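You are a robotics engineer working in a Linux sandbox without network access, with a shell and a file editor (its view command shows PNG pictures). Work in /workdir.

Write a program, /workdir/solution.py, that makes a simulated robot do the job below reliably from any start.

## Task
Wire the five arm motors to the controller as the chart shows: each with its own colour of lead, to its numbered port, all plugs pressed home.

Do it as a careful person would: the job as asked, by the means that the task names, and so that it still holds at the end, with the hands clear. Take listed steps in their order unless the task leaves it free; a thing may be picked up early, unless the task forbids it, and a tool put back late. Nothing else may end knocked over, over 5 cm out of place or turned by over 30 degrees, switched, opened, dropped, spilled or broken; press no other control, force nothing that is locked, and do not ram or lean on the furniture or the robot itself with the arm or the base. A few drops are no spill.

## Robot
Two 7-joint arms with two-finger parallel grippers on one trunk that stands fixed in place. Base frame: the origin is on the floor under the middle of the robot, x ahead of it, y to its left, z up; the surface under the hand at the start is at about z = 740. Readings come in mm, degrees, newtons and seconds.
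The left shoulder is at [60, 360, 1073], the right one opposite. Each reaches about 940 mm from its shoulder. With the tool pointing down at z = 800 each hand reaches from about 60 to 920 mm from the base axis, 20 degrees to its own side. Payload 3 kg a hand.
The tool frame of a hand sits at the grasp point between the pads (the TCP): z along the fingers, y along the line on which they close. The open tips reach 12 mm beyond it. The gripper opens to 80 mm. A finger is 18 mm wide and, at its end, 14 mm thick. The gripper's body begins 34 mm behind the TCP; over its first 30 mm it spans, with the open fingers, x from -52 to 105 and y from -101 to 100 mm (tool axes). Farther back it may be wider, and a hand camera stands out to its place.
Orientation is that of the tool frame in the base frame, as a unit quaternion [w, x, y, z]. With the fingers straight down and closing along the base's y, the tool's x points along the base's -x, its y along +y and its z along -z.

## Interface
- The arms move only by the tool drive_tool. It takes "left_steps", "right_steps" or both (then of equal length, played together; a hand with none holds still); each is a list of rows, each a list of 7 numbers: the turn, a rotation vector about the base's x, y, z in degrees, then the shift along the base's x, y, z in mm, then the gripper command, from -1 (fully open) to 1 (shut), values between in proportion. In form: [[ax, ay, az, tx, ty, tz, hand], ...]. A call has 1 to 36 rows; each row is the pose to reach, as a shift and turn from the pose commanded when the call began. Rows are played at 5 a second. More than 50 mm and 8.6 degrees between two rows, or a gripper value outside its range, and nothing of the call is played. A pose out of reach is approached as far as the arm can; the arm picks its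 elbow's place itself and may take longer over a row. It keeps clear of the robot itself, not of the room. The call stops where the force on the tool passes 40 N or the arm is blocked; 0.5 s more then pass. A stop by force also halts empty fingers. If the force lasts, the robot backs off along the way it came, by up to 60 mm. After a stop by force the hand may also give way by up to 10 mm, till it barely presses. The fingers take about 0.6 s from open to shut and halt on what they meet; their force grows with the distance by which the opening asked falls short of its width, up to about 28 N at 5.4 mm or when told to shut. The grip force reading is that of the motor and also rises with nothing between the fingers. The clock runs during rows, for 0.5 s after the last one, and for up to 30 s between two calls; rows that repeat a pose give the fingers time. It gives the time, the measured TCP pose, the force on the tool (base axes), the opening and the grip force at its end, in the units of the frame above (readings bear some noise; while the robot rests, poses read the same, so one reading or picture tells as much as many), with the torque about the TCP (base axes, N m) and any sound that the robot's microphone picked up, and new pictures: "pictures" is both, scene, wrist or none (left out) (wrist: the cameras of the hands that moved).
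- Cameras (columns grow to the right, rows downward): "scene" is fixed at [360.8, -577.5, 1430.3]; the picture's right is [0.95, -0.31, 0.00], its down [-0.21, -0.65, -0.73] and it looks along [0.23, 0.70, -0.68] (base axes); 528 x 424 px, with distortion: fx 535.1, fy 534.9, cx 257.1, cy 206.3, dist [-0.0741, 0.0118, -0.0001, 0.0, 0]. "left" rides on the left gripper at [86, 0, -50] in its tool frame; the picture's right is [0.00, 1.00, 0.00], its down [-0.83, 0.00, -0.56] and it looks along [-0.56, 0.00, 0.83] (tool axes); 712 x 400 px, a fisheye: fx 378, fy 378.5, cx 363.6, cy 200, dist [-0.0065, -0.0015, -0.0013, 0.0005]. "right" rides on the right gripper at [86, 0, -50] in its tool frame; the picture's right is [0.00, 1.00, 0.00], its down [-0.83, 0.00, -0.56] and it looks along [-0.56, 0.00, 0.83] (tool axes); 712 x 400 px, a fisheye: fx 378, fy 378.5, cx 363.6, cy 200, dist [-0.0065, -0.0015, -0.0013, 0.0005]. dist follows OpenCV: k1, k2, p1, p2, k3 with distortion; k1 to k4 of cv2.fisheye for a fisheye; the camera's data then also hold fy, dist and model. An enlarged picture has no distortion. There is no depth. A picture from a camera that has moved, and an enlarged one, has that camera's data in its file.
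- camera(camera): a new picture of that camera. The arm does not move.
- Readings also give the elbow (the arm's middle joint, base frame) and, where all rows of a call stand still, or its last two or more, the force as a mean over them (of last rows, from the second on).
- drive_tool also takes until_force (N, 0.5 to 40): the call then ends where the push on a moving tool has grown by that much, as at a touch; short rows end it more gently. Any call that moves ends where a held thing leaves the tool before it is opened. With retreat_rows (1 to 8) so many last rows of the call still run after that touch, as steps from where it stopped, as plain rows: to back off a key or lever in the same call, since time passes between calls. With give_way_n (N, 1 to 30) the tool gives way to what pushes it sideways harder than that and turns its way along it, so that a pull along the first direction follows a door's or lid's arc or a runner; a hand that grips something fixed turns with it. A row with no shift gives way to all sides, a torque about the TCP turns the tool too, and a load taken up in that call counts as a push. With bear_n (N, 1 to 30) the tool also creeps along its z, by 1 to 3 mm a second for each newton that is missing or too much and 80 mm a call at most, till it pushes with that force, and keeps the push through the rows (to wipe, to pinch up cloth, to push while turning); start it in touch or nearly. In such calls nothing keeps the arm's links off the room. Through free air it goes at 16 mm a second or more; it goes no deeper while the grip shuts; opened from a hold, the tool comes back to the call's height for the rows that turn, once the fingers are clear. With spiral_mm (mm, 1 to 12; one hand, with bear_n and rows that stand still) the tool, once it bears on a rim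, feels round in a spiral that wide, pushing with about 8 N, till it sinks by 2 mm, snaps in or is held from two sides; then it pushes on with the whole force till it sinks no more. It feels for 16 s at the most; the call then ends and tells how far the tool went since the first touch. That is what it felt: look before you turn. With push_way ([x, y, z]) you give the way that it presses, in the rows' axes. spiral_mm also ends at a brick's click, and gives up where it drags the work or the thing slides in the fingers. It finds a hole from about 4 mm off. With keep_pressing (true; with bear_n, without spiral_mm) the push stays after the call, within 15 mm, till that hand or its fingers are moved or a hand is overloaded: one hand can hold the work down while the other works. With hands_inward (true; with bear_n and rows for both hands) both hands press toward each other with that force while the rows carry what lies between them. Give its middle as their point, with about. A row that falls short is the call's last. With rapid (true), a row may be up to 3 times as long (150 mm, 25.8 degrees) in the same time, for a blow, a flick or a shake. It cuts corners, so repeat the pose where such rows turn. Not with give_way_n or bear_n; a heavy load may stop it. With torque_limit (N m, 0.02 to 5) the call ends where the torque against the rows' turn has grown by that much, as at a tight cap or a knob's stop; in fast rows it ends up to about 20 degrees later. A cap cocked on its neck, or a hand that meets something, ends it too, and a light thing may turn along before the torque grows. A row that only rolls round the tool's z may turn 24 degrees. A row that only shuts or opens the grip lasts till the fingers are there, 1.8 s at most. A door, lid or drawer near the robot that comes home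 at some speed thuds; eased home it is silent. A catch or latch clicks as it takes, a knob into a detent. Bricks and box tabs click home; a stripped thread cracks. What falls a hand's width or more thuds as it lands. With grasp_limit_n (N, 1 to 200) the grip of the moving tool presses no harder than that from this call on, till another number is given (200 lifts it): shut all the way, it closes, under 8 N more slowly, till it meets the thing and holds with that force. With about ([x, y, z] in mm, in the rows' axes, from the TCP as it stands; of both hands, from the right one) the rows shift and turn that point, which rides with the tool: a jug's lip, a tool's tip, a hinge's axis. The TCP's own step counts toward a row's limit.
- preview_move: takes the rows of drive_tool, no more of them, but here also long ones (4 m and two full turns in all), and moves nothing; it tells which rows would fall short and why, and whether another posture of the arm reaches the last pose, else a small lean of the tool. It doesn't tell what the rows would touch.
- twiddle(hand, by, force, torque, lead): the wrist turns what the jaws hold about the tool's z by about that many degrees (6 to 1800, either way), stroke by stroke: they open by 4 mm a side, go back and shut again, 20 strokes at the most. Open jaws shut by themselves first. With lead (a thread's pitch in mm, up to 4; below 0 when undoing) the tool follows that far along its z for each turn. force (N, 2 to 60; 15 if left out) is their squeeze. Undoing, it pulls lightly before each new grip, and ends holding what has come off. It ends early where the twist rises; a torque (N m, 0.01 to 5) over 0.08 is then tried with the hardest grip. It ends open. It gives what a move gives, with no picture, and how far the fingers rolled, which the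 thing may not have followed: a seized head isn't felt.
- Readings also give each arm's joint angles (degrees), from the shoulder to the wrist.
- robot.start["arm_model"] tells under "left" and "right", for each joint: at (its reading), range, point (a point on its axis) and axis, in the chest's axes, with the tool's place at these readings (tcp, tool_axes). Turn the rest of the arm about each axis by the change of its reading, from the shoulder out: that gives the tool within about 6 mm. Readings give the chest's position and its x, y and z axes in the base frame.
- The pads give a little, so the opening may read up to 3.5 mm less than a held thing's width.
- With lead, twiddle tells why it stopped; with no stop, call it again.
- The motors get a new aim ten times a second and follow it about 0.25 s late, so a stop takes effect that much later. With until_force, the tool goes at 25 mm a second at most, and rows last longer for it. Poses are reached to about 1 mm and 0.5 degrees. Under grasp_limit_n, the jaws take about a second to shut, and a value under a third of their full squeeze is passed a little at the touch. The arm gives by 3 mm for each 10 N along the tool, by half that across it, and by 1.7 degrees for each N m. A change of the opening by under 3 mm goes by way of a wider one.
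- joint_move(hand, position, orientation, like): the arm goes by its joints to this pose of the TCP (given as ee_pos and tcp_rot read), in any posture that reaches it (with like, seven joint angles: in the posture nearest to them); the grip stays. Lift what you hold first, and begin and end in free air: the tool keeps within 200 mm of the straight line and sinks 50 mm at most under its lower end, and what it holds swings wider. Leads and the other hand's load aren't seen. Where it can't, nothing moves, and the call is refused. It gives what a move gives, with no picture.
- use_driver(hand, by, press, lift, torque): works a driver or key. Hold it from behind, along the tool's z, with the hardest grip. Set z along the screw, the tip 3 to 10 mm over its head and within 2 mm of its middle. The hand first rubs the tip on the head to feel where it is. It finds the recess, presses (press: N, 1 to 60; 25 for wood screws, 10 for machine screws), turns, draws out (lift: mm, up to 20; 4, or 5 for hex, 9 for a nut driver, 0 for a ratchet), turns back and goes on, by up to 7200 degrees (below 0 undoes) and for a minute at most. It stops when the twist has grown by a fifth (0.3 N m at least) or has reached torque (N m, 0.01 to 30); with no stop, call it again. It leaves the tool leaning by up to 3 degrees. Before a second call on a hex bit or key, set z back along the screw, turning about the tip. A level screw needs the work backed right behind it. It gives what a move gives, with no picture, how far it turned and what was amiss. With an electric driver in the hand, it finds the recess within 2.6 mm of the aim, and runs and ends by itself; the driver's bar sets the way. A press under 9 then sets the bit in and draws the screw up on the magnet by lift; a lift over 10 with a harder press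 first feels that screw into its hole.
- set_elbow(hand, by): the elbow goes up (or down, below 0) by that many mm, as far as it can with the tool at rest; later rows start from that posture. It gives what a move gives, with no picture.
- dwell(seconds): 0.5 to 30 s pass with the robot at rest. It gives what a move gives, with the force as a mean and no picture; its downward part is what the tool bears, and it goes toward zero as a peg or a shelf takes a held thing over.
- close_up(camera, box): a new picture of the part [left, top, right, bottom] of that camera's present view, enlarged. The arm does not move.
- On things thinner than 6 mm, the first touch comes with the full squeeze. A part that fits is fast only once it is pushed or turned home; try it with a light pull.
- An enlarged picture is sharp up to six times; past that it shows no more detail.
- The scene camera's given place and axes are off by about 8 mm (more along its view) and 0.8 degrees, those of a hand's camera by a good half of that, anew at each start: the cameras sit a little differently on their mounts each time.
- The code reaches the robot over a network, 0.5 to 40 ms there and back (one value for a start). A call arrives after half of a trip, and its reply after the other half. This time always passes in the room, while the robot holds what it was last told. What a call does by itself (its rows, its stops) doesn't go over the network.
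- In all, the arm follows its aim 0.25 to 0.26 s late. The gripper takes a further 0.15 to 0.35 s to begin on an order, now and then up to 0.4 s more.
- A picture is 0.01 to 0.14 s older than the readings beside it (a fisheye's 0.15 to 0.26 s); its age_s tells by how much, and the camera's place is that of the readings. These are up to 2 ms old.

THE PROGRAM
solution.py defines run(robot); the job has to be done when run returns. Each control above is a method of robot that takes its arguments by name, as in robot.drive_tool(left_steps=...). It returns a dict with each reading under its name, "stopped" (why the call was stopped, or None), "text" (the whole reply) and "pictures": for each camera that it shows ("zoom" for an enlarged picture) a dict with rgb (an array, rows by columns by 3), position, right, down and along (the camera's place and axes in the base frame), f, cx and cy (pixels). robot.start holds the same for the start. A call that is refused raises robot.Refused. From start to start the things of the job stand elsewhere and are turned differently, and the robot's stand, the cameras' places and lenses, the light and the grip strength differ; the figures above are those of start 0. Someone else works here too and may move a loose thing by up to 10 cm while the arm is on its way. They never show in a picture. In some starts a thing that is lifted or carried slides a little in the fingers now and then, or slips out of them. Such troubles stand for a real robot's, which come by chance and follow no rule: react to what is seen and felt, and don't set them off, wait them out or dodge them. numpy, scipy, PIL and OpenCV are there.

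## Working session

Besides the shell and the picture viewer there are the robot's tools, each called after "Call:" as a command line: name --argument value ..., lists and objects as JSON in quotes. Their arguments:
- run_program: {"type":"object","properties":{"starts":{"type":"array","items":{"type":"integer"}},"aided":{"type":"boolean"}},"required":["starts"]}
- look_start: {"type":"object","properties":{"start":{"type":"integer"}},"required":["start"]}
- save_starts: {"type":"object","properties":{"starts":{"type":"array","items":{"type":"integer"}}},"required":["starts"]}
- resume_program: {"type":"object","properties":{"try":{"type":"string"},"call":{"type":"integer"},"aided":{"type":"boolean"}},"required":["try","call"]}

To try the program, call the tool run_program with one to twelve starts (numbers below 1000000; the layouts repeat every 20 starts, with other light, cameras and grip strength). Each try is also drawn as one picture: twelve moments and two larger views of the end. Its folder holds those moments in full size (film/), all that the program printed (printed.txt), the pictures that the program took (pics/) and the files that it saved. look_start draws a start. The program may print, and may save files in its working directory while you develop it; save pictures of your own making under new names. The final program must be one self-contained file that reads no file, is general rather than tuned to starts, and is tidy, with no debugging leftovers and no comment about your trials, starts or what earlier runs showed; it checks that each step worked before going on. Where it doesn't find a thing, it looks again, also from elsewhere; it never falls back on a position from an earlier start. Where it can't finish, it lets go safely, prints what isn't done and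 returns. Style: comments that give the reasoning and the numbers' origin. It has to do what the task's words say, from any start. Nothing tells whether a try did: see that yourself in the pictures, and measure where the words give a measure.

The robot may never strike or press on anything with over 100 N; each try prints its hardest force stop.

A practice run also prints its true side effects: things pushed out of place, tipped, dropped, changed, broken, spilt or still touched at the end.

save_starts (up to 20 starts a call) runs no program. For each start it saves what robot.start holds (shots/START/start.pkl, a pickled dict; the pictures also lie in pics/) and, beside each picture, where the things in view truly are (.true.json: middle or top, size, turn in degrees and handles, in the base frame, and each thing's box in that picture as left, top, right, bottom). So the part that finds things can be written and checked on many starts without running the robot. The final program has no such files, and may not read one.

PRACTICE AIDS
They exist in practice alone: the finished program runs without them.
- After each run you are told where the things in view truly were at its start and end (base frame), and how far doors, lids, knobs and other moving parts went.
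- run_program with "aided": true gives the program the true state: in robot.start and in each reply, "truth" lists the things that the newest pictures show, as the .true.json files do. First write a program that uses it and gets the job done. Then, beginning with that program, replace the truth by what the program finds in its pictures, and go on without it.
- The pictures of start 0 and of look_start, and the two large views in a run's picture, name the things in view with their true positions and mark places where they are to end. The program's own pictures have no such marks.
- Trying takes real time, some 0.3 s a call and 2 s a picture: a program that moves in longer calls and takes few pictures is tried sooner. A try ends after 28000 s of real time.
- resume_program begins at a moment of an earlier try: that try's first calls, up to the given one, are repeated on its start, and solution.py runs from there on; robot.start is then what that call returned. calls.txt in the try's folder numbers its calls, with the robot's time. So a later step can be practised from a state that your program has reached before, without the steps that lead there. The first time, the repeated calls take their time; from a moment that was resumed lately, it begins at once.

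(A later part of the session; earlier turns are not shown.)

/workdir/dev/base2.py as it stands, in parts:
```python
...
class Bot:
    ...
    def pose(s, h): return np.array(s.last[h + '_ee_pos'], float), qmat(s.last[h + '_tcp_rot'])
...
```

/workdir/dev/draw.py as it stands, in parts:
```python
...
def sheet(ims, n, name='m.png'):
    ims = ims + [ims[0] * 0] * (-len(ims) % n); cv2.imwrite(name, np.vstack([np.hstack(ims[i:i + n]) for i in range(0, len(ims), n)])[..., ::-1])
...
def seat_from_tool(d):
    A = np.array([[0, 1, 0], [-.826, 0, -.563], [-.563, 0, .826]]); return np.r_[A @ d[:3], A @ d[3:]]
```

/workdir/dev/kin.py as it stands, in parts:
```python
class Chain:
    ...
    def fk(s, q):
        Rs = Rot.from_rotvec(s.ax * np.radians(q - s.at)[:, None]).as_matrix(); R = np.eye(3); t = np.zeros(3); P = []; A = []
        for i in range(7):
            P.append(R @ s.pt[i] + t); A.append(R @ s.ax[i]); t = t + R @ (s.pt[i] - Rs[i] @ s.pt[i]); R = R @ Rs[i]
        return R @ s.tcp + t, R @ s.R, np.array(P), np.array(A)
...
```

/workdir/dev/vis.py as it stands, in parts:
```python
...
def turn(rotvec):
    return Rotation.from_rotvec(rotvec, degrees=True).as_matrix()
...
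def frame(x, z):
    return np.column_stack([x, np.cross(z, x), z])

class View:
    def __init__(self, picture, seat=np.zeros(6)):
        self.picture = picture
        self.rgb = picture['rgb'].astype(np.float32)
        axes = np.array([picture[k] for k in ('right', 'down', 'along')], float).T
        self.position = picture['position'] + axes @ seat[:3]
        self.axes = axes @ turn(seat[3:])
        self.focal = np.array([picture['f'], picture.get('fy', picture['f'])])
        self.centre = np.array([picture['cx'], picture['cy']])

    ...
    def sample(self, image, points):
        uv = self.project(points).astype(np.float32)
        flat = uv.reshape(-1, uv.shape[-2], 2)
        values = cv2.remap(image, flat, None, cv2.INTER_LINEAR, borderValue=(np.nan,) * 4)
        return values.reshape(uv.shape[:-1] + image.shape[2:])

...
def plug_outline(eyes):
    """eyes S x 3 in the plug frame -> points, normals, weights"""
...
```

View /workdir/m.png

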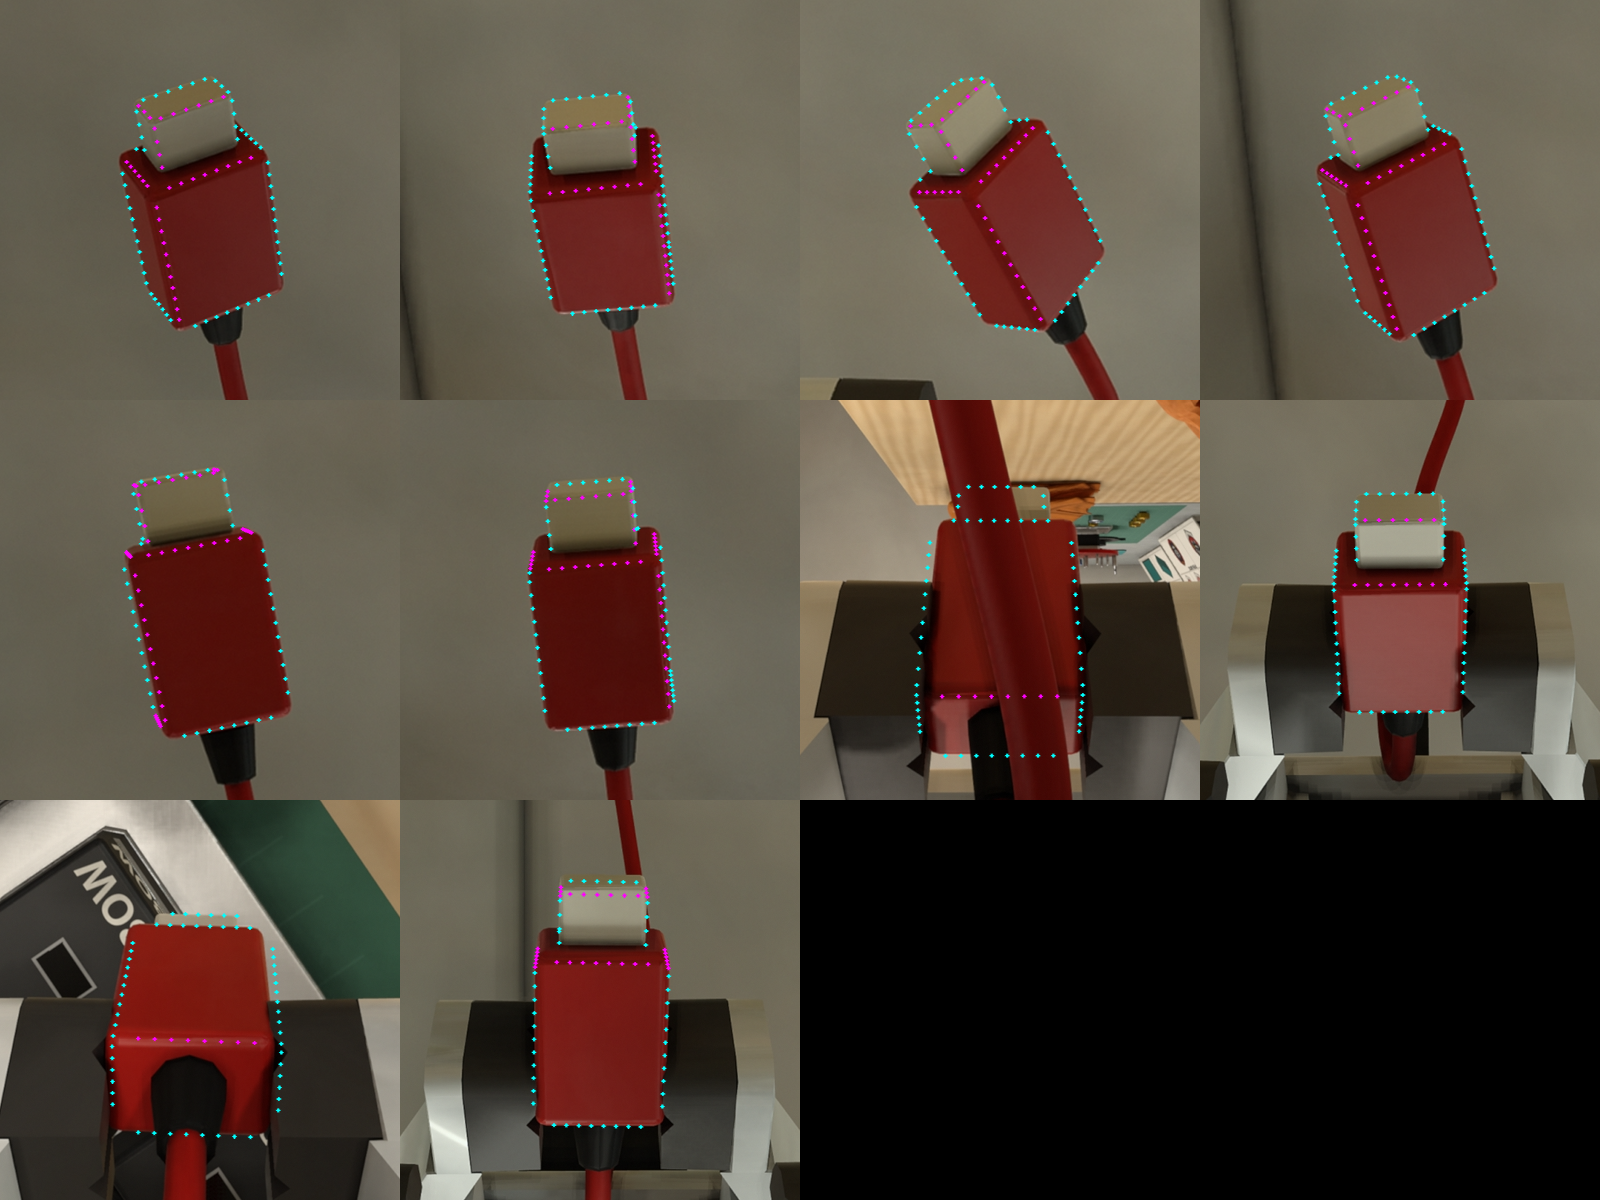

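```bash
cd /workdir; sed -n '/^def run/,$p' dev/e6.py | head -40; cat > dev/t.py <<'E'
exec(open('dev/vis.py').read()); exec(open('dev/draw.py').read()); Rot=Rotation; exec(open('dev/kin.py').read())
import json
s=pickle.load(open('shots/0/start.pkl','rb')); ch=Chain(s,'right')
for q in [[46,25,-28,146,113,97,-165],[53,25,-15,149,156,86,-171],[56,1,-19,144,98,41,-137],[55,20,-15,122,137,22,-144],[39,25,-28,146,105,99,-166],[24,53,-20,91,56,40,-102],[2,30,23,136,86,1,-124]]:
    p,R,P,A=ch.fk(np.array(q,float)); print(q,p,'elbow',P[3],'wrist',P[4],P[6])
ims=[]
for n in (1,9,8,10):
    s=pickle.load(open(f'shots/{n}/start.pkl','rb')); t=[t for t in json.load(open(f'shots/{n}/pics/000_scene.true.json'))['things'] if 'chart' in t['name']][0]; print(t)
    for cam in ('scene','right'):
        v=View(s['pictures'][cam]); yaw=t['yaw']+90; Rz=turn([0,0,yaw]); foot=np.r_[t['centre'][:2],740]+Rz@[-96.5,0,0]
        u,w=np.meshgrid(np.arange(-240,240),np.arange(310,-20,-1)); P=foot+np.stack([w*np.sin(np.radians(20)),-u,w*np.cos(np.radians(20))],-1)@Rz.T
        im=np.nan_to_num(v.sample(v.rgb,P)).astype(np.uint8).copy()
        for k in range(0,480,20): im[:4+4*((k-240)%100==0),k]=(255,0,255)
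        for k in range(10,330,20): im[k,:4+4*((310-k)%100==0)]=(255,0,255)
        ims.append(im)
sheet(ims,4)
E
python dev/t.py
```

```text
def run(robot):
    b = Bot(robot); t0 = time.time(); col = 'red'; C = 'left'; M = 'right'; s = 1
    port = np.array([689.7, 101.7]); motor = np.array([580.7, 163.7])
    yaw = -14; a = heading(yaw - 90); R = frame(-a, -UP); g = np.array([641, 288, 753.]) - 5 * a
    b.grip[C] = 1 - 30 / 40
    b.go({C: (g + 60 * UP, R), M: ([420, -200, 900], level(90))}); b.move(C, g + 4 * UP); b.settle(C, g, R)
    b.jaws(C, 0); b.show(C, 'pick')
    b.move(C, g + 320 * UP, step=30); b.move(C, [420, -40, 1120], upright(90), step=30); b.show(C, 'up')
    take_hanging(b, M, col, np.array([420, 45, 890.]))
    b.go({M: ([420, 0, 950], level(90, 35)), C: ([420, 110, 1090], None)}, step=20)
    b.keep('rel', b.r.camera(camera='scene'))
    b.jaws(C, 40); b.move(C, [420, 120, 1130])
    b.plugs(col)
    regrip(b, C, col, 1)
    b.go({C: ([420, -40, 1070], upright(90)), M: ([420, -130, 890], level(90))}, step=25)
    take_hanging(b, M, col, np.array([420, 55, 890.]))
    b.keep('two', b.r.camera(camera='scene'))
    wait = np.r_[port - 165 * heading(25), 880]
    b.go({C: (np.r_[port, 980], upright()), M: (wait + [0, 0, 40], level(55, 35))}, step=20); b.show(M, 'wait')
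    b.go({C: (np.r_[port, 870], upright()), M: (wait, None)}, step=20); b.show(M, 'wait')
    b.keep('wait', b.r.camera(camera='scene'))
    insert(b, C, col, port)
    b.jaws(C, 30); b.move(C, np.r_[port, 1000], step=25); b.show(C, 'left')
    b.keep('one', b.r.camera(camera='scene'))
    regrip(b, C, col, -1)
    b.move(M, [430, -180, 950], level(90, 35))
    b.move(C, np.r_[motor, 880], upright(), step=25)
    insert(b, C, col, motor)
    b.jaws(C, 30); b.move(C, np.r_[motor, 1000], step=25); b.plugs(col)
    print(time.time() - t0)
[46, 25, -28, 146, 113, 97, -165] [424.4 -47.6 893.9] elbow [ 226.6 -243.4 1328.7] wrist [ 399.6 -255.4  976.3] [ 423.4 -147.6  892.6]
[53, 25, -15, 149, 156, 86, -171] [428.9  19.5 867.9] elbow [ 201.  -208.5 1325.8] wrist [ 325.  -159.3  956.3] [384.2 -70.  868.6]
[56, 1, -19, 144, 98, 41, -137] [423.6  -0.7 950.7] elbow [ 129.1 -305.9 1387.6] wrist [ 360.  -133.6 1120.6] [ 421.9  -82.9 1007.6]
[55, 20, -15, 122, 137, 22, -144] [543.3  36.6 918.7] elbow [ 182.5 -222.4 1342.7] wrist [ 426.9  -39.9 1095.2] [496.8 -30.9 976. ]
[39, 25, -28, 146, 105, 99, -166] [428.8 -89.3 893.3] elbow [ 239.6 -264.5 1328.7] wrist [ 409.9 -297.5  976.3] [ 429.9 -189.3  892.1]
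[24, 53, -20, 91, 56, 40, -102] [ 753.3 -250.6  757.5] elbow [ 344.8 -264.1 1201.3] wrist [ 652.8 -271.1  957.7] [ 741.  -282.4  851.5]
[2, 30, 23, 136, 86, 1, -124] [ 503.6 -203.9  757.6] elbow [ 282.7 -320.  1308.7] wrist [ 428.6 -187.3  969. ] [ 485.9 -233.2  851.6]
{'name': 'wiring chart', 'centre': [860.0, -145.0, 873.0], 'size': [420.0, 193.0, 265.0], 'yaw': -96.0, 'tilt': 0, 'foot_top_z': [740.0, 1005.0], 'box': [297, 100, 531, 314]}
{'name': 'wiring chart', 'centre': [914.0, -24.0, 873.0], 'size': [420.0, 193.0, 265.0], 'yaw': -90.0, 'tilt': 0, 'foot_top_z': [740.0, 1005.0], 'box': [326, 102, 534, 338]}
{'name': 'wiring chart', 'centre': [927.0, -127.0, 873.0], 'size': [420.0, 193.0, 265.0], 'yaw': -92.0, 'tilt': 0, 'foot_top_z': [740.0, 1005.0], 'box': [310, 101, 534, 309]}
{'name': 'wiring chart', 'centre': [871.0, -111.0, 873.0], 'size': [420.0, 193.0, 265.0], 'yaw': -89.0, 'tilt': 0, 'foot_top_z': [740.0, 1005.0], 'box': [302, 85, 531, 311]}
```

View /workdir/m.png

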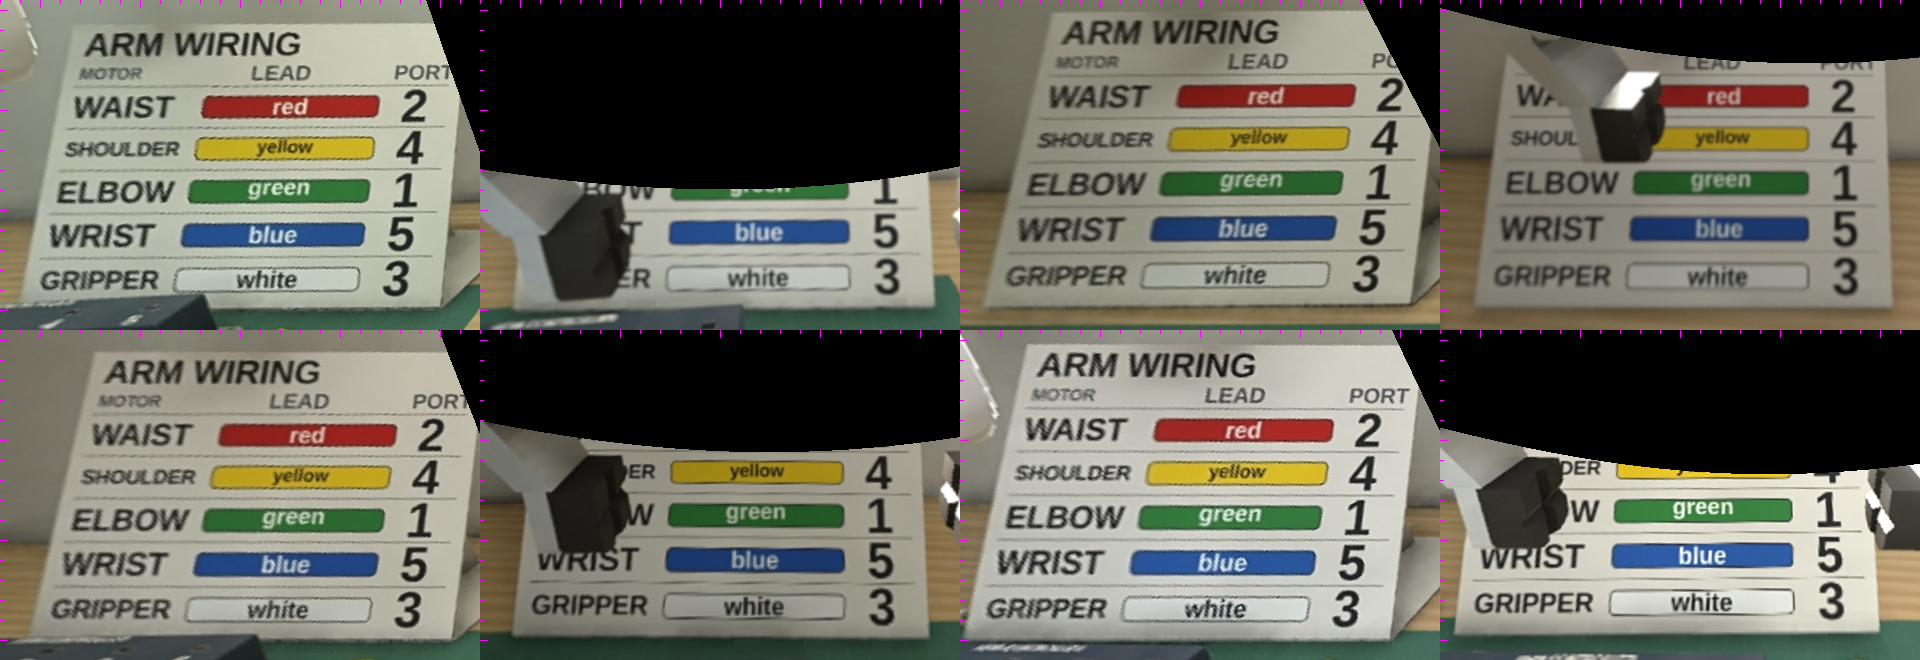

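```bash
cd /workdir; cat > dev/t.py <<'E'
exec(open('dev/vis.py').read()); exec(open('dev/draw.py').read())
import json
ims=[]
for lean in (27,31):
  for n,cam in ((1,'scene'),(9,'right'),(10,'scene'),(0,'right')):
    s=pickle.load(open(f'shots/{n}/start.pkl','rb')); t=[t for t in json.load(open(f'shots/{n}/pics/000_scene.true.json'))['things'] if 'chart' in t['name']][0]
    v=View(s['pictures'][cam],seat_from_tool(np.array([.89,1.5,-8.72,.04,-.22,.04]))*(n==0)); yaw=t['yaw']+90; Rz=turn([0,0,yaw]); foot=np.r_[t['centre'][:2],740]+Rz@[-96.5,0,0]
    u,w=np.meshgrid(np.arange(-240,240),np.arange(310,-20,-1)); P=foot+np.stack([w*np.sin(np.radians(lean)),-u,w*np.cos(np.radians(lean))],-1)@Rz.T
    im=np.nan_to_num(v.sample(v.rgb,P)).astype(np.uint8).copy()
    for k in range(0,480,20): im[:4+4*((k-240)%100==0),k]=(255,0,255)
    for k in range(10,330,20): im[k,:4+4*((310-k)%100==0)]=(255,0,255)
    cv2.rectangle(im,(30,13),(450,310),(0,255,255)); ims.append(im)
sheet(ims,4)
E
python dev/t.py
```

```text
(no output)
```

View /workdir/m.png

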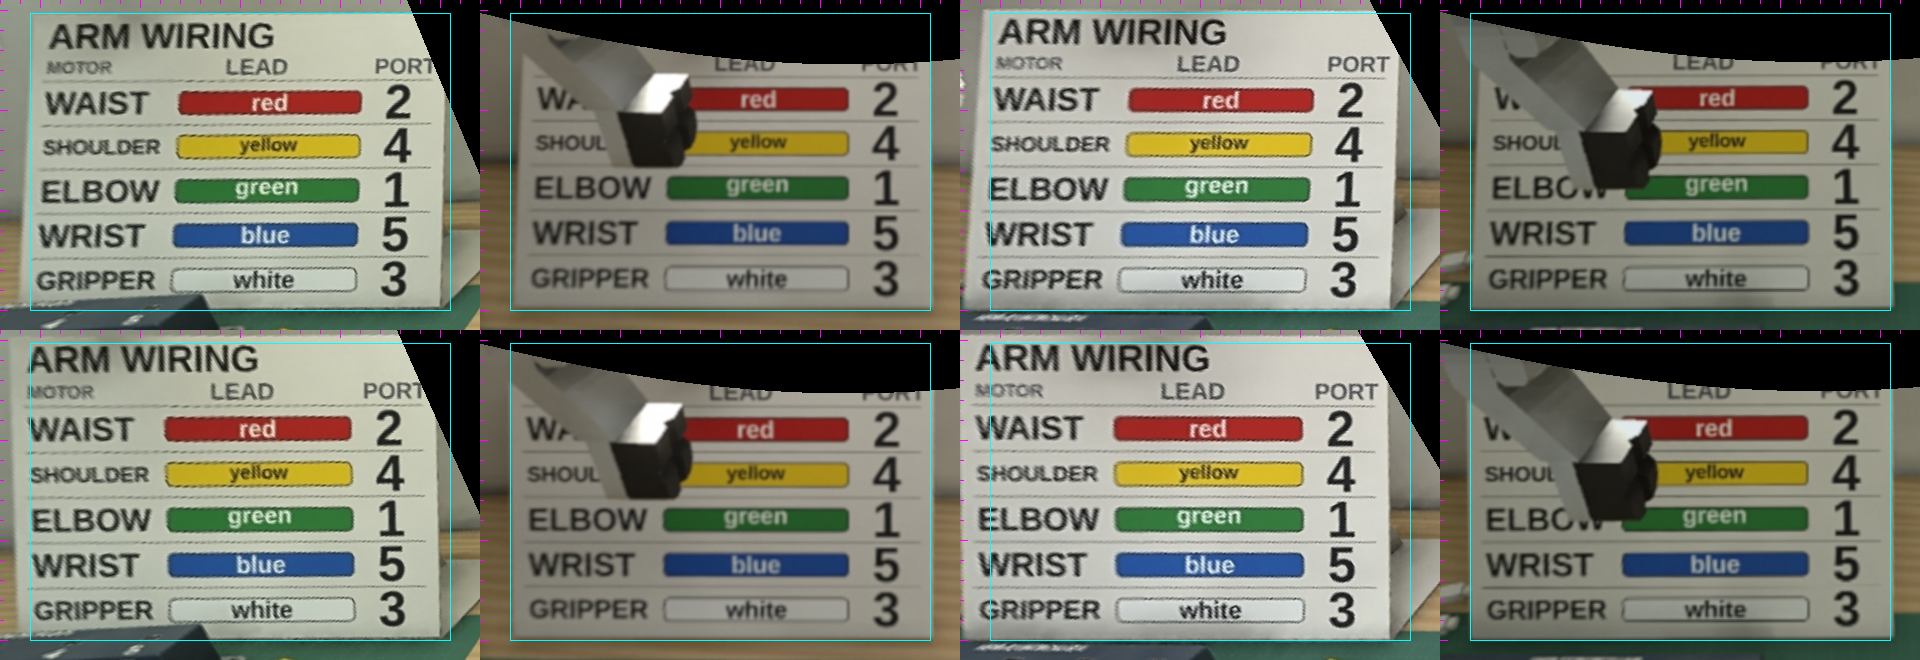

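```bash
mkdir -p /workdir/src; cd /workdir; cat > src/a_base.py <<'E'
"""Wire five arm motors to their controller, as the chart on the table shows.

A lead lies flat, but its plugs go into the sockets from above, so both plugs need a new grip.
For each lead the arm that will reach its port is the "port hand", the other the "motor hand":

1. The port hand lifts the lead by one plug, so that the other plug hangs nose down.
2. The motor hand takes the hanging plug from the side and offers its rear to the port hand,
   which lets the first plug go and grips this one from behind.
3. The motor hand takes the plug that now hangs, slanting, so that it can set it from the front.
4. The port hand presses its plug into the port, then the motor hand its plug into the motor.

The next step always follows from what the hands are felt to hold, so a slip only sets the
sequence back. Lengths are in mm, angles in degrees. Sizes of things were measured in pictures.
"""
import itertools

import cv2
import numpy as np
from scipy.optimize import least_squares, linear_sum_assignment
from scipy.spatial.transform import Rotation

HANDS = ('left', 'right')
SIDE = {'left': 1, 'right': -1}
OTHER = {'left': 'right', 'right': 'left'}
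UP = np.array([0.0, 0.0, 1.0])
COLOURS = ('red', 'yellow', 'green', 'blue', 'white')
MOTORS = ('WAIST', 'SHOULDER', 'ELBOW', 'WRIST', 'GRIPPER')
PORTS = ('1', '2', '3', '4', '5')

# Board frame: origin in the rim of the middle motor's socket, x toward the controller, z up.
# Motors and ports both count from the left, 62 apart; the rims are 50 above the table.
SOCKETS = {name: np.array([x, 62.0 * (2 - row), 0.0])
           for x, names in ((0, MOTORS), (109, PORTS)) for row, name in enumerate(names)}
BOARD_HEIGHT = 50
TABLE_Z = 740

# Plug frame: origin in the body's front face, z along the nose, y across the 17 mm width.
BODY, NOSE = 24.0, 7.7


class Trouble(Exception):
    """A step did not work; the job goes on from whatever the hands still hold."""


# ---------------------------------------------------------------------------------- geometry

def unit(v):
    return v / (np.linalg.norm(v, axis=-1, keepdims=True) + 1e-12)


def turn(vector):
    return Rotation.from_rotvec(vector, degrees=True).as_matrix()


def rotvec(R):
    return Rotation.from_matrix(R).as_rotvec(degrees=True)


def heading(angle):
    return np.array([np.cos(np.radians(angle)), np.sin(np.radians(angle)), 0.0])


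def azimuth(v):
    return np.degrees(np.arctan2(v[1], v[0]))


def wrap(angle, period=360):
    return (angle + period / 2) % period - period / 2


def aim(angle, pitch):
    """Tool axes for fingers that point toward an azimuth and down by pitch, the camera below."""
    ahead, t = heading(angle), np.radians(pitch)
    x, z = -UP * np.cos(t) - ahead * np.sin(t), ahead * np.cos(t) - UP * np.sin(t)
    return np.column_stack([x, np.cross(z, x), z])


def inward(hand):
    return -90 * SIDE[hand]


def grid(*axes):
    return np.stack(np.meshgrid(*axes, indexing='ij'), -1).astype(float)


class Pose:
    """A frame's origin p and axes R; calling it carries points out of that frame."""

    def __init__(self, p, R=np.eye(3)):
        self.p, self.R = np.array(p, float), R

    def __call__(self, points):
        return self.p + np.asarray(points) @ self.R.T

    def __matmul__(self, other):
        return Pose(self(other.p), self.R @ other.R)

    def __add__(self, shift):
        return Pose(self.p + shift, self.R)

    def inverse(self):
        return Pose(-self.p @ self.R, self.R.T)

    def back(self, distance):
        return self + -distance * self.R[:, 2]


def depth_in(points, low, high):
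    """How far points lie inside a box; below zero outside it."""
    return np.minimum(points - low, np.subtract(high, points)).min(-1)


# ---------------------------------------------------------------------------------- pictures

class View:
    """A picture with its camera. seat: the mount's error (shift, turn) in the camera's axes."""

    def __init__(self, picture, seat=np.zeros(6)):
        self.picture, self.rgb = picture, picture['rgb']
        axes = np.array([picture[k] for k in ('right', 'down', 'along')], float).T
        self.position = picture['position'] + axes @ seat[:3]
        self.axes = axes @ turn(seat[3:])
        self.focal = np.array([picture['f'], picture.get('fy', picture['f'])])
        self.centre = np.array([picture['cx'], picture['cy']])

    def project(self, points):
        X = (points - self.position) @ self.axes
        r = np.hypot(X[..., 0], X[..., 1]) + 1e-9
        k = self.picture.get('dist', (0, 0))
        if self.picture.get('model') == 'fisheye':
            t = np.arctan2(r, X[..., 2])
            spread = t * np.polyval([k[3], k[2], k[1], k[0], 1], t * t)
        else:
            t = r / np.maximum(X[..., 2], 1e-3)
            spread = t * np.polyval([k[1], k[0], 1], np.minimum(t * t, 1))
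        return self.centre + self.focal * X[..., :2] * (spread / r)[..., None]

    def ray(self, pixel):
        """The line of sight through a pixel of an enlarged (undistorted) picture."""
        return self.axes @ unit(np.r_[(pixel - self.centre) / self.focal, 1.0])

    def scale(self, point):
        """Pixels for each mm at that point."""
        return self.focal[0] / np.linalg.norm(point - self.position)

    def sample(self, image, points):
        """The image's values where the points appear; NaN outside it."""
        uv = self.project(points).astype(np.float32)
        values = cv2.remap(image.astype(np.float32, copy=False), uv.reshape(-1, *uv.shape[-2:]),
                           None, cv2.INTER_LINEAR, borderValue=(np.nan,) * 4)
        return values.reshape(uv.shape[:-1] + image.shape[2:])


def tint(rgb, colour):
    """How much each pixel has a lead's colour, 0 to 1. Ratios keep shade from mattering."""
    rgb = rgb.astype(np.float32)
    r, g, b = np.moveaxis(rgb, -1, 0)
    total = r + g + b + 30
    if colour == 'white':
        spread = (np.maximum(np.maximum(r, g), b) - np.minimum(np.minimum(r, g), b)) / total
        return np.clip(total / 150 - 1.6, 0, 1) * np.clip(2 - 13 * spread, 0, 1)
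    # The second number is the excess that the lead's plastic shows. The other terms keep out
    # orange, bare wood and the mat's bluish green.
    excess, full = {'red': (r - np.maximum(g, b) - 2 * np.abs(g - b), 0.3),
                    'yellow': (np.minimum(r, g) - b - 0.5 * np.abs(r - g) - 0.06 * total, 0.2),
                    'green': (g - np.maximum(r, b) - 0.7 * np.maximum(b - r, 0), 0.17),
                    'blue': (b - np.maximum(r, g) - 0.03 * total, 0.16)}[colour]
    return np.clip(excess / total / full, 0, 1)


def blobs(mask, least_width):
    """Areas and centres (column, row) of the mask's parts that are at least that many px wide."""
    disc = cv2.getStructuringElement(cv2.MORPH_ELLIPSE, (int(least_width) | 1,) * 2)
    solid = cv2.morphologyEx(mask.astype(np.uint8), cv2.MORPH_OPEN, disc)
    _, _, stats, centres = cv2.connectedComponentsWithStats(solid)
    return zip(stats[1:, cv2.CC_STAT_AREA], centres[1:])


def match(image, template, mask):
    """Normalised correlation for each place of the template's top left corner."""
    filled = np.nan_to_num(image, nan=np.nanmean(image) if np.isfinite(image).any() else 0)
    score = cv2.matchTemplate(filled, template.astype(np.float32), cv2.TM_CCOEFF_NORMED,
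                              mask=mask.astype(np.float32))
    return np.where(np.abs(score) <= 1, score, 0)


# --------------------------------------------------------------------------- board and chart

MOTOR_ROW = ([-24, -145, -50], [18, 145, 0])
CONTROLLER = ([79, -148, -50], [133, 148, 0])
PLATE = ([-43, -165, -50], [135, 165, -46])


def find_board(views):
    """The board's pose to about 15 mm, from its two dark rows on a bright plate, or None.

    The pictures are laid on a plane half way up the rows, where their side faces add as much
    to one edge as to the other.
    """
    plane = grid(np.arange(200, 1100, 4), np.arange(-550, 550, 4), [TABLE_Z + 28])[:, :, 0]
    flats = [view.sample(np.log(view.rgb[..., 1] + 10.0), plane) for view in views]
    patch = grid(np.arange(-140, 221, 4), np.arange(-200, 201, 4), [-48])[:, :, 0]
    best = 0.3 * len(views), None
    for yaw in range(-32, 33, 4):
        local = patch @ turn(yaw * UP)
        dark = (depth_in(local, *MOTOR_ROW) > 0) | (depth_in(local, *CONTROLLER) > 0)
        score = sum(match(flat, ~dark, depth_in(local, *PLATE) > 0) for flat in flats)
        i, j = np.unravel_index(score.argmax(), score.shape)
        if score[i, j] > best[0]:
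            origin = (plane[i, j] - patch[0, 0])[:2]
            best = score[i, j], Pose([*origin, TABLE_Z + BOARD_HEIGHT], turn(yaw * UP))
    return best[1]


def find_socket(view, place, radius):
    """The middle of the socket's bright rim (9.1 x 14.3, 0.85 wide) near a pose, or None."""
    pitch = 0.2
    patch = grid(np.arange(-31, 32), np.arange(-44, 45)) * pitch
    outside = (np.abs(patch) - [4.55, 7.15]).max(-1)
    rim = cv2.GaussianBlur(((outside < 0) & (outside > -0.85)).astype(np.float32), (0, 0), 1.5)
    n = int(radius / pitch)
    plane = grid(np.arange(-31 - n, 32 + n), np.arange(-44 - n, 45 + n), [0])[:, :, 0] * pitch
    score = match(view.sample(view.rgb[..., 0], place(plane)), rim, (outside > -1) & (outside < 1.5))
    i, j = np.unravel_index(score.argmax(), score.shape)
    if score[i, j] < 0.65 or not (0 < i < 2 * n and 0 < j < 2 * n):
        return None
    peak = [(c - a) / (2 * (2 * b - a - c) + 1e-9)
            for a, b, c in (score[i - 1:i + 2, j], score[i, j - 1:j + 2])]
    return place([(i + peak[0] - n) * pitch, (j + peak[1] - n) * pitch, 0])


def calibrate(board, pictures):
    """The board's exact pose and both cameras' seats, from (hand, picture) pairs of the board.

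    A seat error turns with the hand and the board does not, which tells the two apart.
    """
    def unpack(x):
        return (Pose(board.p + x[:3], turn(x[3] * UP) @ board.R),
                {'left': x[4:10], 'right': x[10:16]}, x[16:].reshape(-1, 3))

    def misses(x):
        place, seats, wobble = unpack(x)
        views = [View(picture, seats[hand]) for hand, picture in pictures]
        seen = [(views[k].project(place(SOCKETS[name]) + wobble[k]) - pixel)
                / views[k].scale(place.p) / 0.12 for k, name, pixel in sightings]
        # Rims are found to about 0.12, each picture's pose is off by about 0.4, and the table's
        # height is given.
        return np.concatenate(seen + [wobble.ravel() / 0.4, [x[2] / 0.4],
                                      x[4:16] / np.tile([8, 8, 8, 0.6, 0.6, 0.6], 2)])

    x = np.zeros(16 + 3 * len(pictures))
    for radius in (26, 4):
        place, seats, _ = unpack(x)
        sightings = []
        for k, (hand, picture) in enumerate(pictures):
            view = View(picture, seats[hand])
            for name, socket in SOCKETS.items():
                found = find_socket(view, place @ Pose(socket), radius)
                if found is not None:
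                    sightings.append((k, name, view.project(found)))
        if min(sum(pictures[k][0] == hand for k, _, _ in sightings) for hand in HANDS) < 8:
            return None
        for loss in ('soft_l1', 'cauchy'):
            x = least_squares(misses, x, loss=loss, f_scale=2, max_nfev=25).x
    return unpack(x)[:2]


# The chart is an A3 sheet that leans back by 28. Chart frame: origin under the middle of the
# sheet, x to the rear, y to the reader's left. ROWS are measured up the sheet.
SLOPE = np.array([np.sin(np.radians(28)), 0, np.cos(np.radians(28))])
ROWS = 209 - 44.5 * np.arange(5)


def on_sheet(right, up):
    across, along = np.meshgrid(right, up)
    return along[..., None] * SLOPE - across[..., None] * np.array([0, 1, 0])


def find_chart(views, board):
    """The chart's pose, by its column of colour bars and of digits on even paper, or None."""
    ink = on_sheet([-50, -30, -10, 80, 100, 121, 165], ROWS).reshape(-1, 3)
    paper = np.concatenate([on_sheet([-203, -64, 137, 195], ROWS).reshape(-1, 3),
                            on_sheet([-45, 35, 115], ROWS - 18).reshape(-1, 3),
                            on_sheet([-45, 115], ROWS + 18).reshape(-1, 3)])
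    points = np.concatenate([ink, paper])
    images = [cv2.GaussianBlur(np.log(view.rgb.min(-1) + 15.0), (0, 0), 1.5) for view in views]
    best, span = np.array([*board([270, 0, 0])[:2], 0.0]), np.array([140.0, 280.0, 27.0])
    for counts in ((31, 45, 11), (11, 11, 11), (7, 7, 7)):
        tried = best + grid(*[np.linspace(-s, s, n) for s, n in zip(span, counts)]).reshape(-1, 3)
        world = (np.c_[tried[:, :2], np.full(len(tried), board.p[2] - BOARD_HEIGHT)][:, None]
                 + points @ turn(tried[:, 2:] * UP).transpose(0, 2, 1))
        score = 0
        for view, image in zip(views, images):
            value = np.nan_to_num(view.sample(image, world), nan=4.0)
            score += (value[:, len(ink):].mean(1) - value[:, :len(ink)].mean(1)
                      - 0.5 * value[:, len(ink):].std(1)) / len(views)
        best, span = tried[score.argmax()], 4 * span / (np.array(counts) - 1)
    if score.max() > 0.3:
        return Pose([*best[:2], board.p[2] - BOARD_HEIGHT], turn(best[2] * UP))


def glyphs(ink, shape):
    """The ink's bounding box at a standard size, ready to be correlated."""
    rows, columns = np.flatnonzero(ink.sum(1) > 1), np.flatnonzero(ink.sum(0) > 1)
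    if min(len(rows), len(columns)) < 3:
        return np.zeros(shape[0] * shape[1])
    box = ink[rows[0]:rows[-1] + 1, columns[0]:columns[-1] + 1].astype(np.float32)
    box = cv2.GaussianBlur(cv2.resize(box, shape, interpolation=cv2.INTER_AREA), (0, 0), 1.2)
    return unit(box.ravel() - box.mean())


def likeness(cell, words, shape):
    """How well the print in a cell of the chart matches each of the words."""
    grey = np.nan_to_num(cell.mean(-1))
    seen = glyphs(grey < np.percentile(grey, [5, 90]).mean(), shape)
    drawn = [cv2.putText(np.zeros((80, 400), np.uint8), word, (10, 62), cv2.FONT_HERSHEY_SIMPLEX,
                         2, 1, 8) for word in words]
    return [seen @ glyphs(ink, shape) for ink in drawn]


def read_chart(views, chart):
    """[(motor, colour, port)], or None. Each value is used once, which settles doubtful ones."""
    scores = np.zeros((3, 5, 5))
    for view, (row, up) in itertools.product(views, enumerate(ROWS)):
        def cell(left, right, half):
            sheet = on_sheet(np.arange(left, right, 0.5), up - np.arange(-half, half, 0.5))
            return view.sample(view.rgb, chart(sheet))
        bar = np.nan_to_num(cell(85, 120, 6))
        scores[0, row] += likeness(cell(-202, -63, 16), MOTORS, (80, 14))
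        scores[1, row] += [tint(bar, c).mean() if c != 'white' else 0.25 for c in COLOURS]
        scores[2, row] += likeness(cell(142, 190, 19), PORTS, (14, 20))
    picks = [linear_sum_assignment(score, maximize=True)[1] for score in scores]
    if min(score[range(5), pick].mean() for score, pick in zip(scores, picks)) > 0.25 * len(views):
        return [(MOTORS[m], COLOURS[c], PORTS[p]) for m, c, p in zip(*picks)]


def chart_depth(points, chart):
    """How far points lie inside the chart's stand (420 wide, 193 deep, 265 high)."""
    local = chart.inverse()(points)
    behind = local[..., 0] * SLOPE[2] - local[..., 2] * SLOPE[0]
    return np.minimum(behind, depth_in(local, [0, -210, -50], [193, 210, 265]))
E
cat > src/b_plugs.py <<'E'


# ------------------------------------------------------------------------------------- plugs

def lying_plugs(view, colour, table_z, around, radius):
    """[(score, pose)] of that colour's plugs on the table, best first.

    Laid on the plane through its middle, a body's outline is centred whatever the viewpoint.
    Its direction is the one with the black boot behind and the bright nose ahead.
    """
    pitch = 1.0
    span = np.arange(-radius, radius, pitch)
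    plane = grid(around[0] + span, around[1] + span, [table_z + 6])[:, :, 0]
    coloured = tint(view.rgb, colour)
    light = np.log(view.rgb.astype(np.float32) + 10)
    marks = np.dstack([coloured, light.max(-1), light.min(-1)])
    parts = [grid([-5], [-5, 0, 5], [-20, -12, -4]), grid([0], [-17, 17], [-20, -12, -4]),
             grid([-1], [0], [-27, -29, -31]), grid([-1], [-8, 8], [-31, -34]),
             grid([-3], [-3, 0, 3], [3, 5.5])]
    points = np.concatenate([part.reshape(-1, 3) for part in parts]) + [0, 0, BODY / 2]
    cuts = np.cumsum([part.size // 3 for part in parts])[:-1]
    turns = np.array([aim(angle, 0) for angle in range(0, 360, 4)])
    shifts = grid(*[np.arange(-4.5, 5, 1.5)] * 2, [0]).reshape(-1, 1, 1, 3)
    found = []
    for area, (j, i) in blobs(view.sample(coloured, plane) > 0.5, 9 / pitch):
        if not 200 < area * pitch ** 2 < 1300:
            continue
        middle = plane[0, 0] + [i * pitch, j * pitch, 0]
        values = view.sample(marks, middle + shifts + points @ turns.transpose(0, 2, 1))
        body, flank, boot, beside, nose = (part.mean(2) for part in np.split(values, cuts, 2))
        score = np.nan_to_num(body[..., 0] - flank[..., 0]
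                              + 0.5 * np.minimum(np.minimum(beside[..., 1], body[..., 1]) - boot[..., 1], 1.2)
                              + 0.3 * np.minimum(nose[..., 2] - boot[..., 2], 2))
        weight = np.exp(30 * (score - score.max()))
        weight /= weight.sum()
        middle = middle + weight.sum(1) @ shifts[:, 0, 0]
        R = aim(azimuth(weight.sum(0) @ turns[:, :, 2]), 0)
        if score.max() > 0.3:
            found.append((score.max(), Pose(middle, R).back(-BODY / 2)))
    return sorted(found, key=lambda plug: -plug[0])
E
cat > dev/draw.py <<'E'
import pickle, glob, time, json
np.set_printoptions(precision=1, suppress=True, linewidth=200)
def overlay(view, pose, size=400, text='', mm=28):
    p, R = pose.p, pose.R
    pts, nor, w = plug_outline((R.T @ (view.position - p))[None]); uv = view.project(p + pts[0] @ R.T)
    c = view.project(p - 12 * R[:, 2]); half = mm * view.scale(p); k = size / 2 / half
    im = cv2.warpAffine(view.rgb, np.array([[k, 0, size / 2 - k * c[0]], [0, k, size / 2 - k * c[1]]]), (size, size), flags=cv2.INTER_CUBIC)
    for (u, v), ww in zip((uv - c) * k + size / 2, w[0]):
        if ww > 0: cv2.circle(im, (int(u * 8), int(v * 8)), 9, (0, 255, 255) if ww > .4 else (255, 0, 255), -1, cv2.LINE_AA, 3)
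    cv2.putText(im, text, (4, 14), 0, .45, (255, 255, 0)); return im
def sheet(ims, n, name='m.png'):
    ims = ims + [ims[0] * 0] * (-len(ims) % n); cv2.imwrite(name, np.vstack([np.hstack(ims[i:i + n]) for i in range(0, len(ims), n)])[..., ::-1])
def descr(q): return f"c {q([0,0,-8])} yaw {azimuth(q.R[:,1]):.0f} tilt {np.degrees(np.arccos(-q.R[2, 2])):.1f}"
def seat_from_tool(d):
    A = np.array([[0, 1, 0], [-.826, 0, -.563], [-.563, 0, .826]]); return np.r_[A @ d[:3], A @ d[3:]]
def truth(n):
    T={}
    for f in glob.glob(f'shots/{n}/pics/*.true.json'):
        for t in json.load(open(f))['things']: T[(t['name'],tuple(t['centre']))]=t
    return list(T.values())
E
cat > dev/t.py <<'E'
for f in ('src/a_base.py','src/b_plugs.py','dev/draw.py'): exec(open(f).read())
B={}
for n in range(20):
    s=pickle.load(open(f'shots/{n}/start.pkl','rb')); V=[View(p) for p in s['pictures'].values()]
    t0=time.process_time(); b=find_board(V); t1=time.process_time()
    sc=[View(s['pictures']['scene'])]
    c=find_chart(sc,b); t2=time.process_time(); ch=[t for t in truth(n) if 'chart' in t['name']]
    rd=c and read_chart(sc,c)
    print(n,b.p,round(azimuth(b.R[:,0])),round(t1-t0,1),round(t2-t1,1),c and (c([96.5,0,0])[:2],round(azimuth(c.R[:,0])-90)),[(t['centre'][:2],t['yaw']) for t in ch],rd and ' '.join(m[:2]+k[0]+p for m,k,p in rd))
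    B[n]=b.p,c and (c.p,c.R)
pickle.dump(B,open('dev/boards.pkl','wb'))
for run in ['004_start0','004_start20']:
    V=pickle.load(open(f'runs/{run}/views.pkl','rb')); pics=[(v['hand'],v) for v in V if 'model' not in v]; print(len(pics),pics[0][1]['rgb'].shape)
    t0=time.process_time(); b,seats=calibrate(Pose([590,50,790],turn([0,0,3])),pics[::3]); np.set_printoptions(precision=2); print(b.p,azimuth(b.R[:,0]),seats,time.process_time()-t0)
print(seat_from_tool(np.array([-2.36,.48,.81,-.05,.09,-.22])),seat_from_tool(np.array([.89,1.5,-8.72,.04,-.22,.04])))
E
python dev/t.py; df -h /workdir | tail -1
```

```text
0 [572.  46. 790.] 0 2.6 1.3 (array([847.6, -42.1]), -91) [([859.0, -21.0], -90.0)] WAr3 SHy4 ELg2 WRb5 GRw1
1 [ 396. -222.  790.] 0 2.6 1.1 (array([ 862.2, -134.4]), -95) [([860.0, -145.0], -96.0)] WAr2 SHy4 ELg1 WRb5 GRw3
2 [576.  42. 790.] 0 2.6 0.9 (array([890.4, -61.3]), -79) [([888.0, -86.0], -78.0)] None
3 [620. -66. 790.] 0 2.4 0.9 (array([ 949.6, -120.3]), -82) [] WAr2 SHy4 ELg1 WRb5 GRw3
4 [572. -34. 790.] 0 2.6 0.9 (array([ 862.7, -104.5]), -99) [([857.0, -96.0], -98.0)] WAr2 SHy4 ELg1 WRb5 GRw3
5 [408. -10. 790.] 0 2.5 0.9 (array([886.1,  -6.4]), -95) [] WAr2 SHy4 ELg5 WRb1 GRw3
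6 [572. -66. 790.] 0 2.6 0.9 (array([ 904.8, -107.3]), -93) [] WAr2 SHy4 ELg3 WRb5 GRw1
7 [572. -14. 790.] 0 2.7 1.1 (array([ 891.8, -114.4]), -92) [] WAr5 SHy4 ELg2 WRb1 GRw3
8 [460.  30. 790.] 0 2.7 1.1 (array([ 927.9, -131.5]), -92) [([927.0, -127.0], -92.0)] WAr2 SHy4 ELg1 WRb5 GRw3
9 [572.   6. 790.] 0 2.7 1.1 (array([924.2, -11.8]), -90) [([914.0, -24.0], -90.0)] WAr3 SHy4 ELg2 WRb5 GRw1
10 [472. -46. 790.] 0 2.8 1.1 (array([872.1, -89.8]), -89) [([871.0, -111.0], -89.0)] WAr2 SHy4 ELg1 WRb5 GRw3
11 [ 468. -226.  790.] 0 2.8 1.0 (array([899.8, -76.9]), -92) [] WAr2 SHy4 ELg1 WRb5 GRw3
12 [468.  94. 790.] 0 2.8 0.9 (array([965.1,   7.6]), -91) [] WAr2 SHy4 ELg1 WRb5 GRw3
13 [584.  42. 790.] 0 2.7 1.1 (array([880.1, -31.4]), -81) [([866.0, -66.0], -81.0)] WAr3 SHy4 ELg2 WRb5 GRw1
14 [576. -78. 790.] 0 2.6 1.0 (array([ 889.1, -127.1]), -81) [] WAr2 SHy4 ELg3 WRb5 GRw1
15 [580.  38. 790.] 0 2.7 0.9 (array([906.2,  -6. ]), -81) [] WAr2 SHy4 ELg3 GRb5 WRw1
16 [432. 254. 790.] 0 2.8 0.9 (array([884.4, -49.3]), -103) [([881.0, -57.0], -103.0)] WAr3 SHy4 ELg2 WRb5 GRw1
17 [484. 302. 790.] 0 2.5 1.0 None [] None
18 [464. 254. 790.] 0 2.6 0.9 (array([969.2, -41.3]), -87) [] WAr3 SHy4 ELg2 WRb5 GRw1
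19 [576.  34. 790.] 0 2.8 1.0 (array([936.5, 150. ]), -85) [] WAr2 SHy4 ELg3 WRb5 GRw1
24 (712, 712, 3)
/dev/vda        252G  1.9G   80G   3% /Traceback (most recent call last):
  File "/workdir/dev/t.py", line 14, in <module>
    t0=time.process_time(); b,seats=calibrate(Pose([590,50,790],turn([0,0,3])),pics[::3]); np.set_printoptions(precision=2); print(b.p,azimuth(b.R[:,0]),seats,time.process_time()-t0)
                            ^^^^^^^
TypeError: cannot unpack non-iterable NoneType object
```

```bash
cd /workdir; cat > dev/t.py <<'E'
for f in ('src/a_base.py','src/b_plugs.py','dev/draw.py'): exec(open(f).read())
ims=[]
for n in (1,5,8,9,12,17):
    s=pickle.load(open(f'shots/{n}/start.pkl','rb'))
    plane = grid(np.arange(350, 950, 2), np.arange(-300, 300, 2), [TABLE_Z + 28])[:, :, 0]
    for k in ('scene','left','right'):
        v=View(s['pictures'][k]); ims.append(np.nan_to_num(v.sample(v.rgb,plane)).astype(np.uint8)[::-1,::-1])
sheet(ims,6)
E
python dev/t.py
```

```text
(no output)
```

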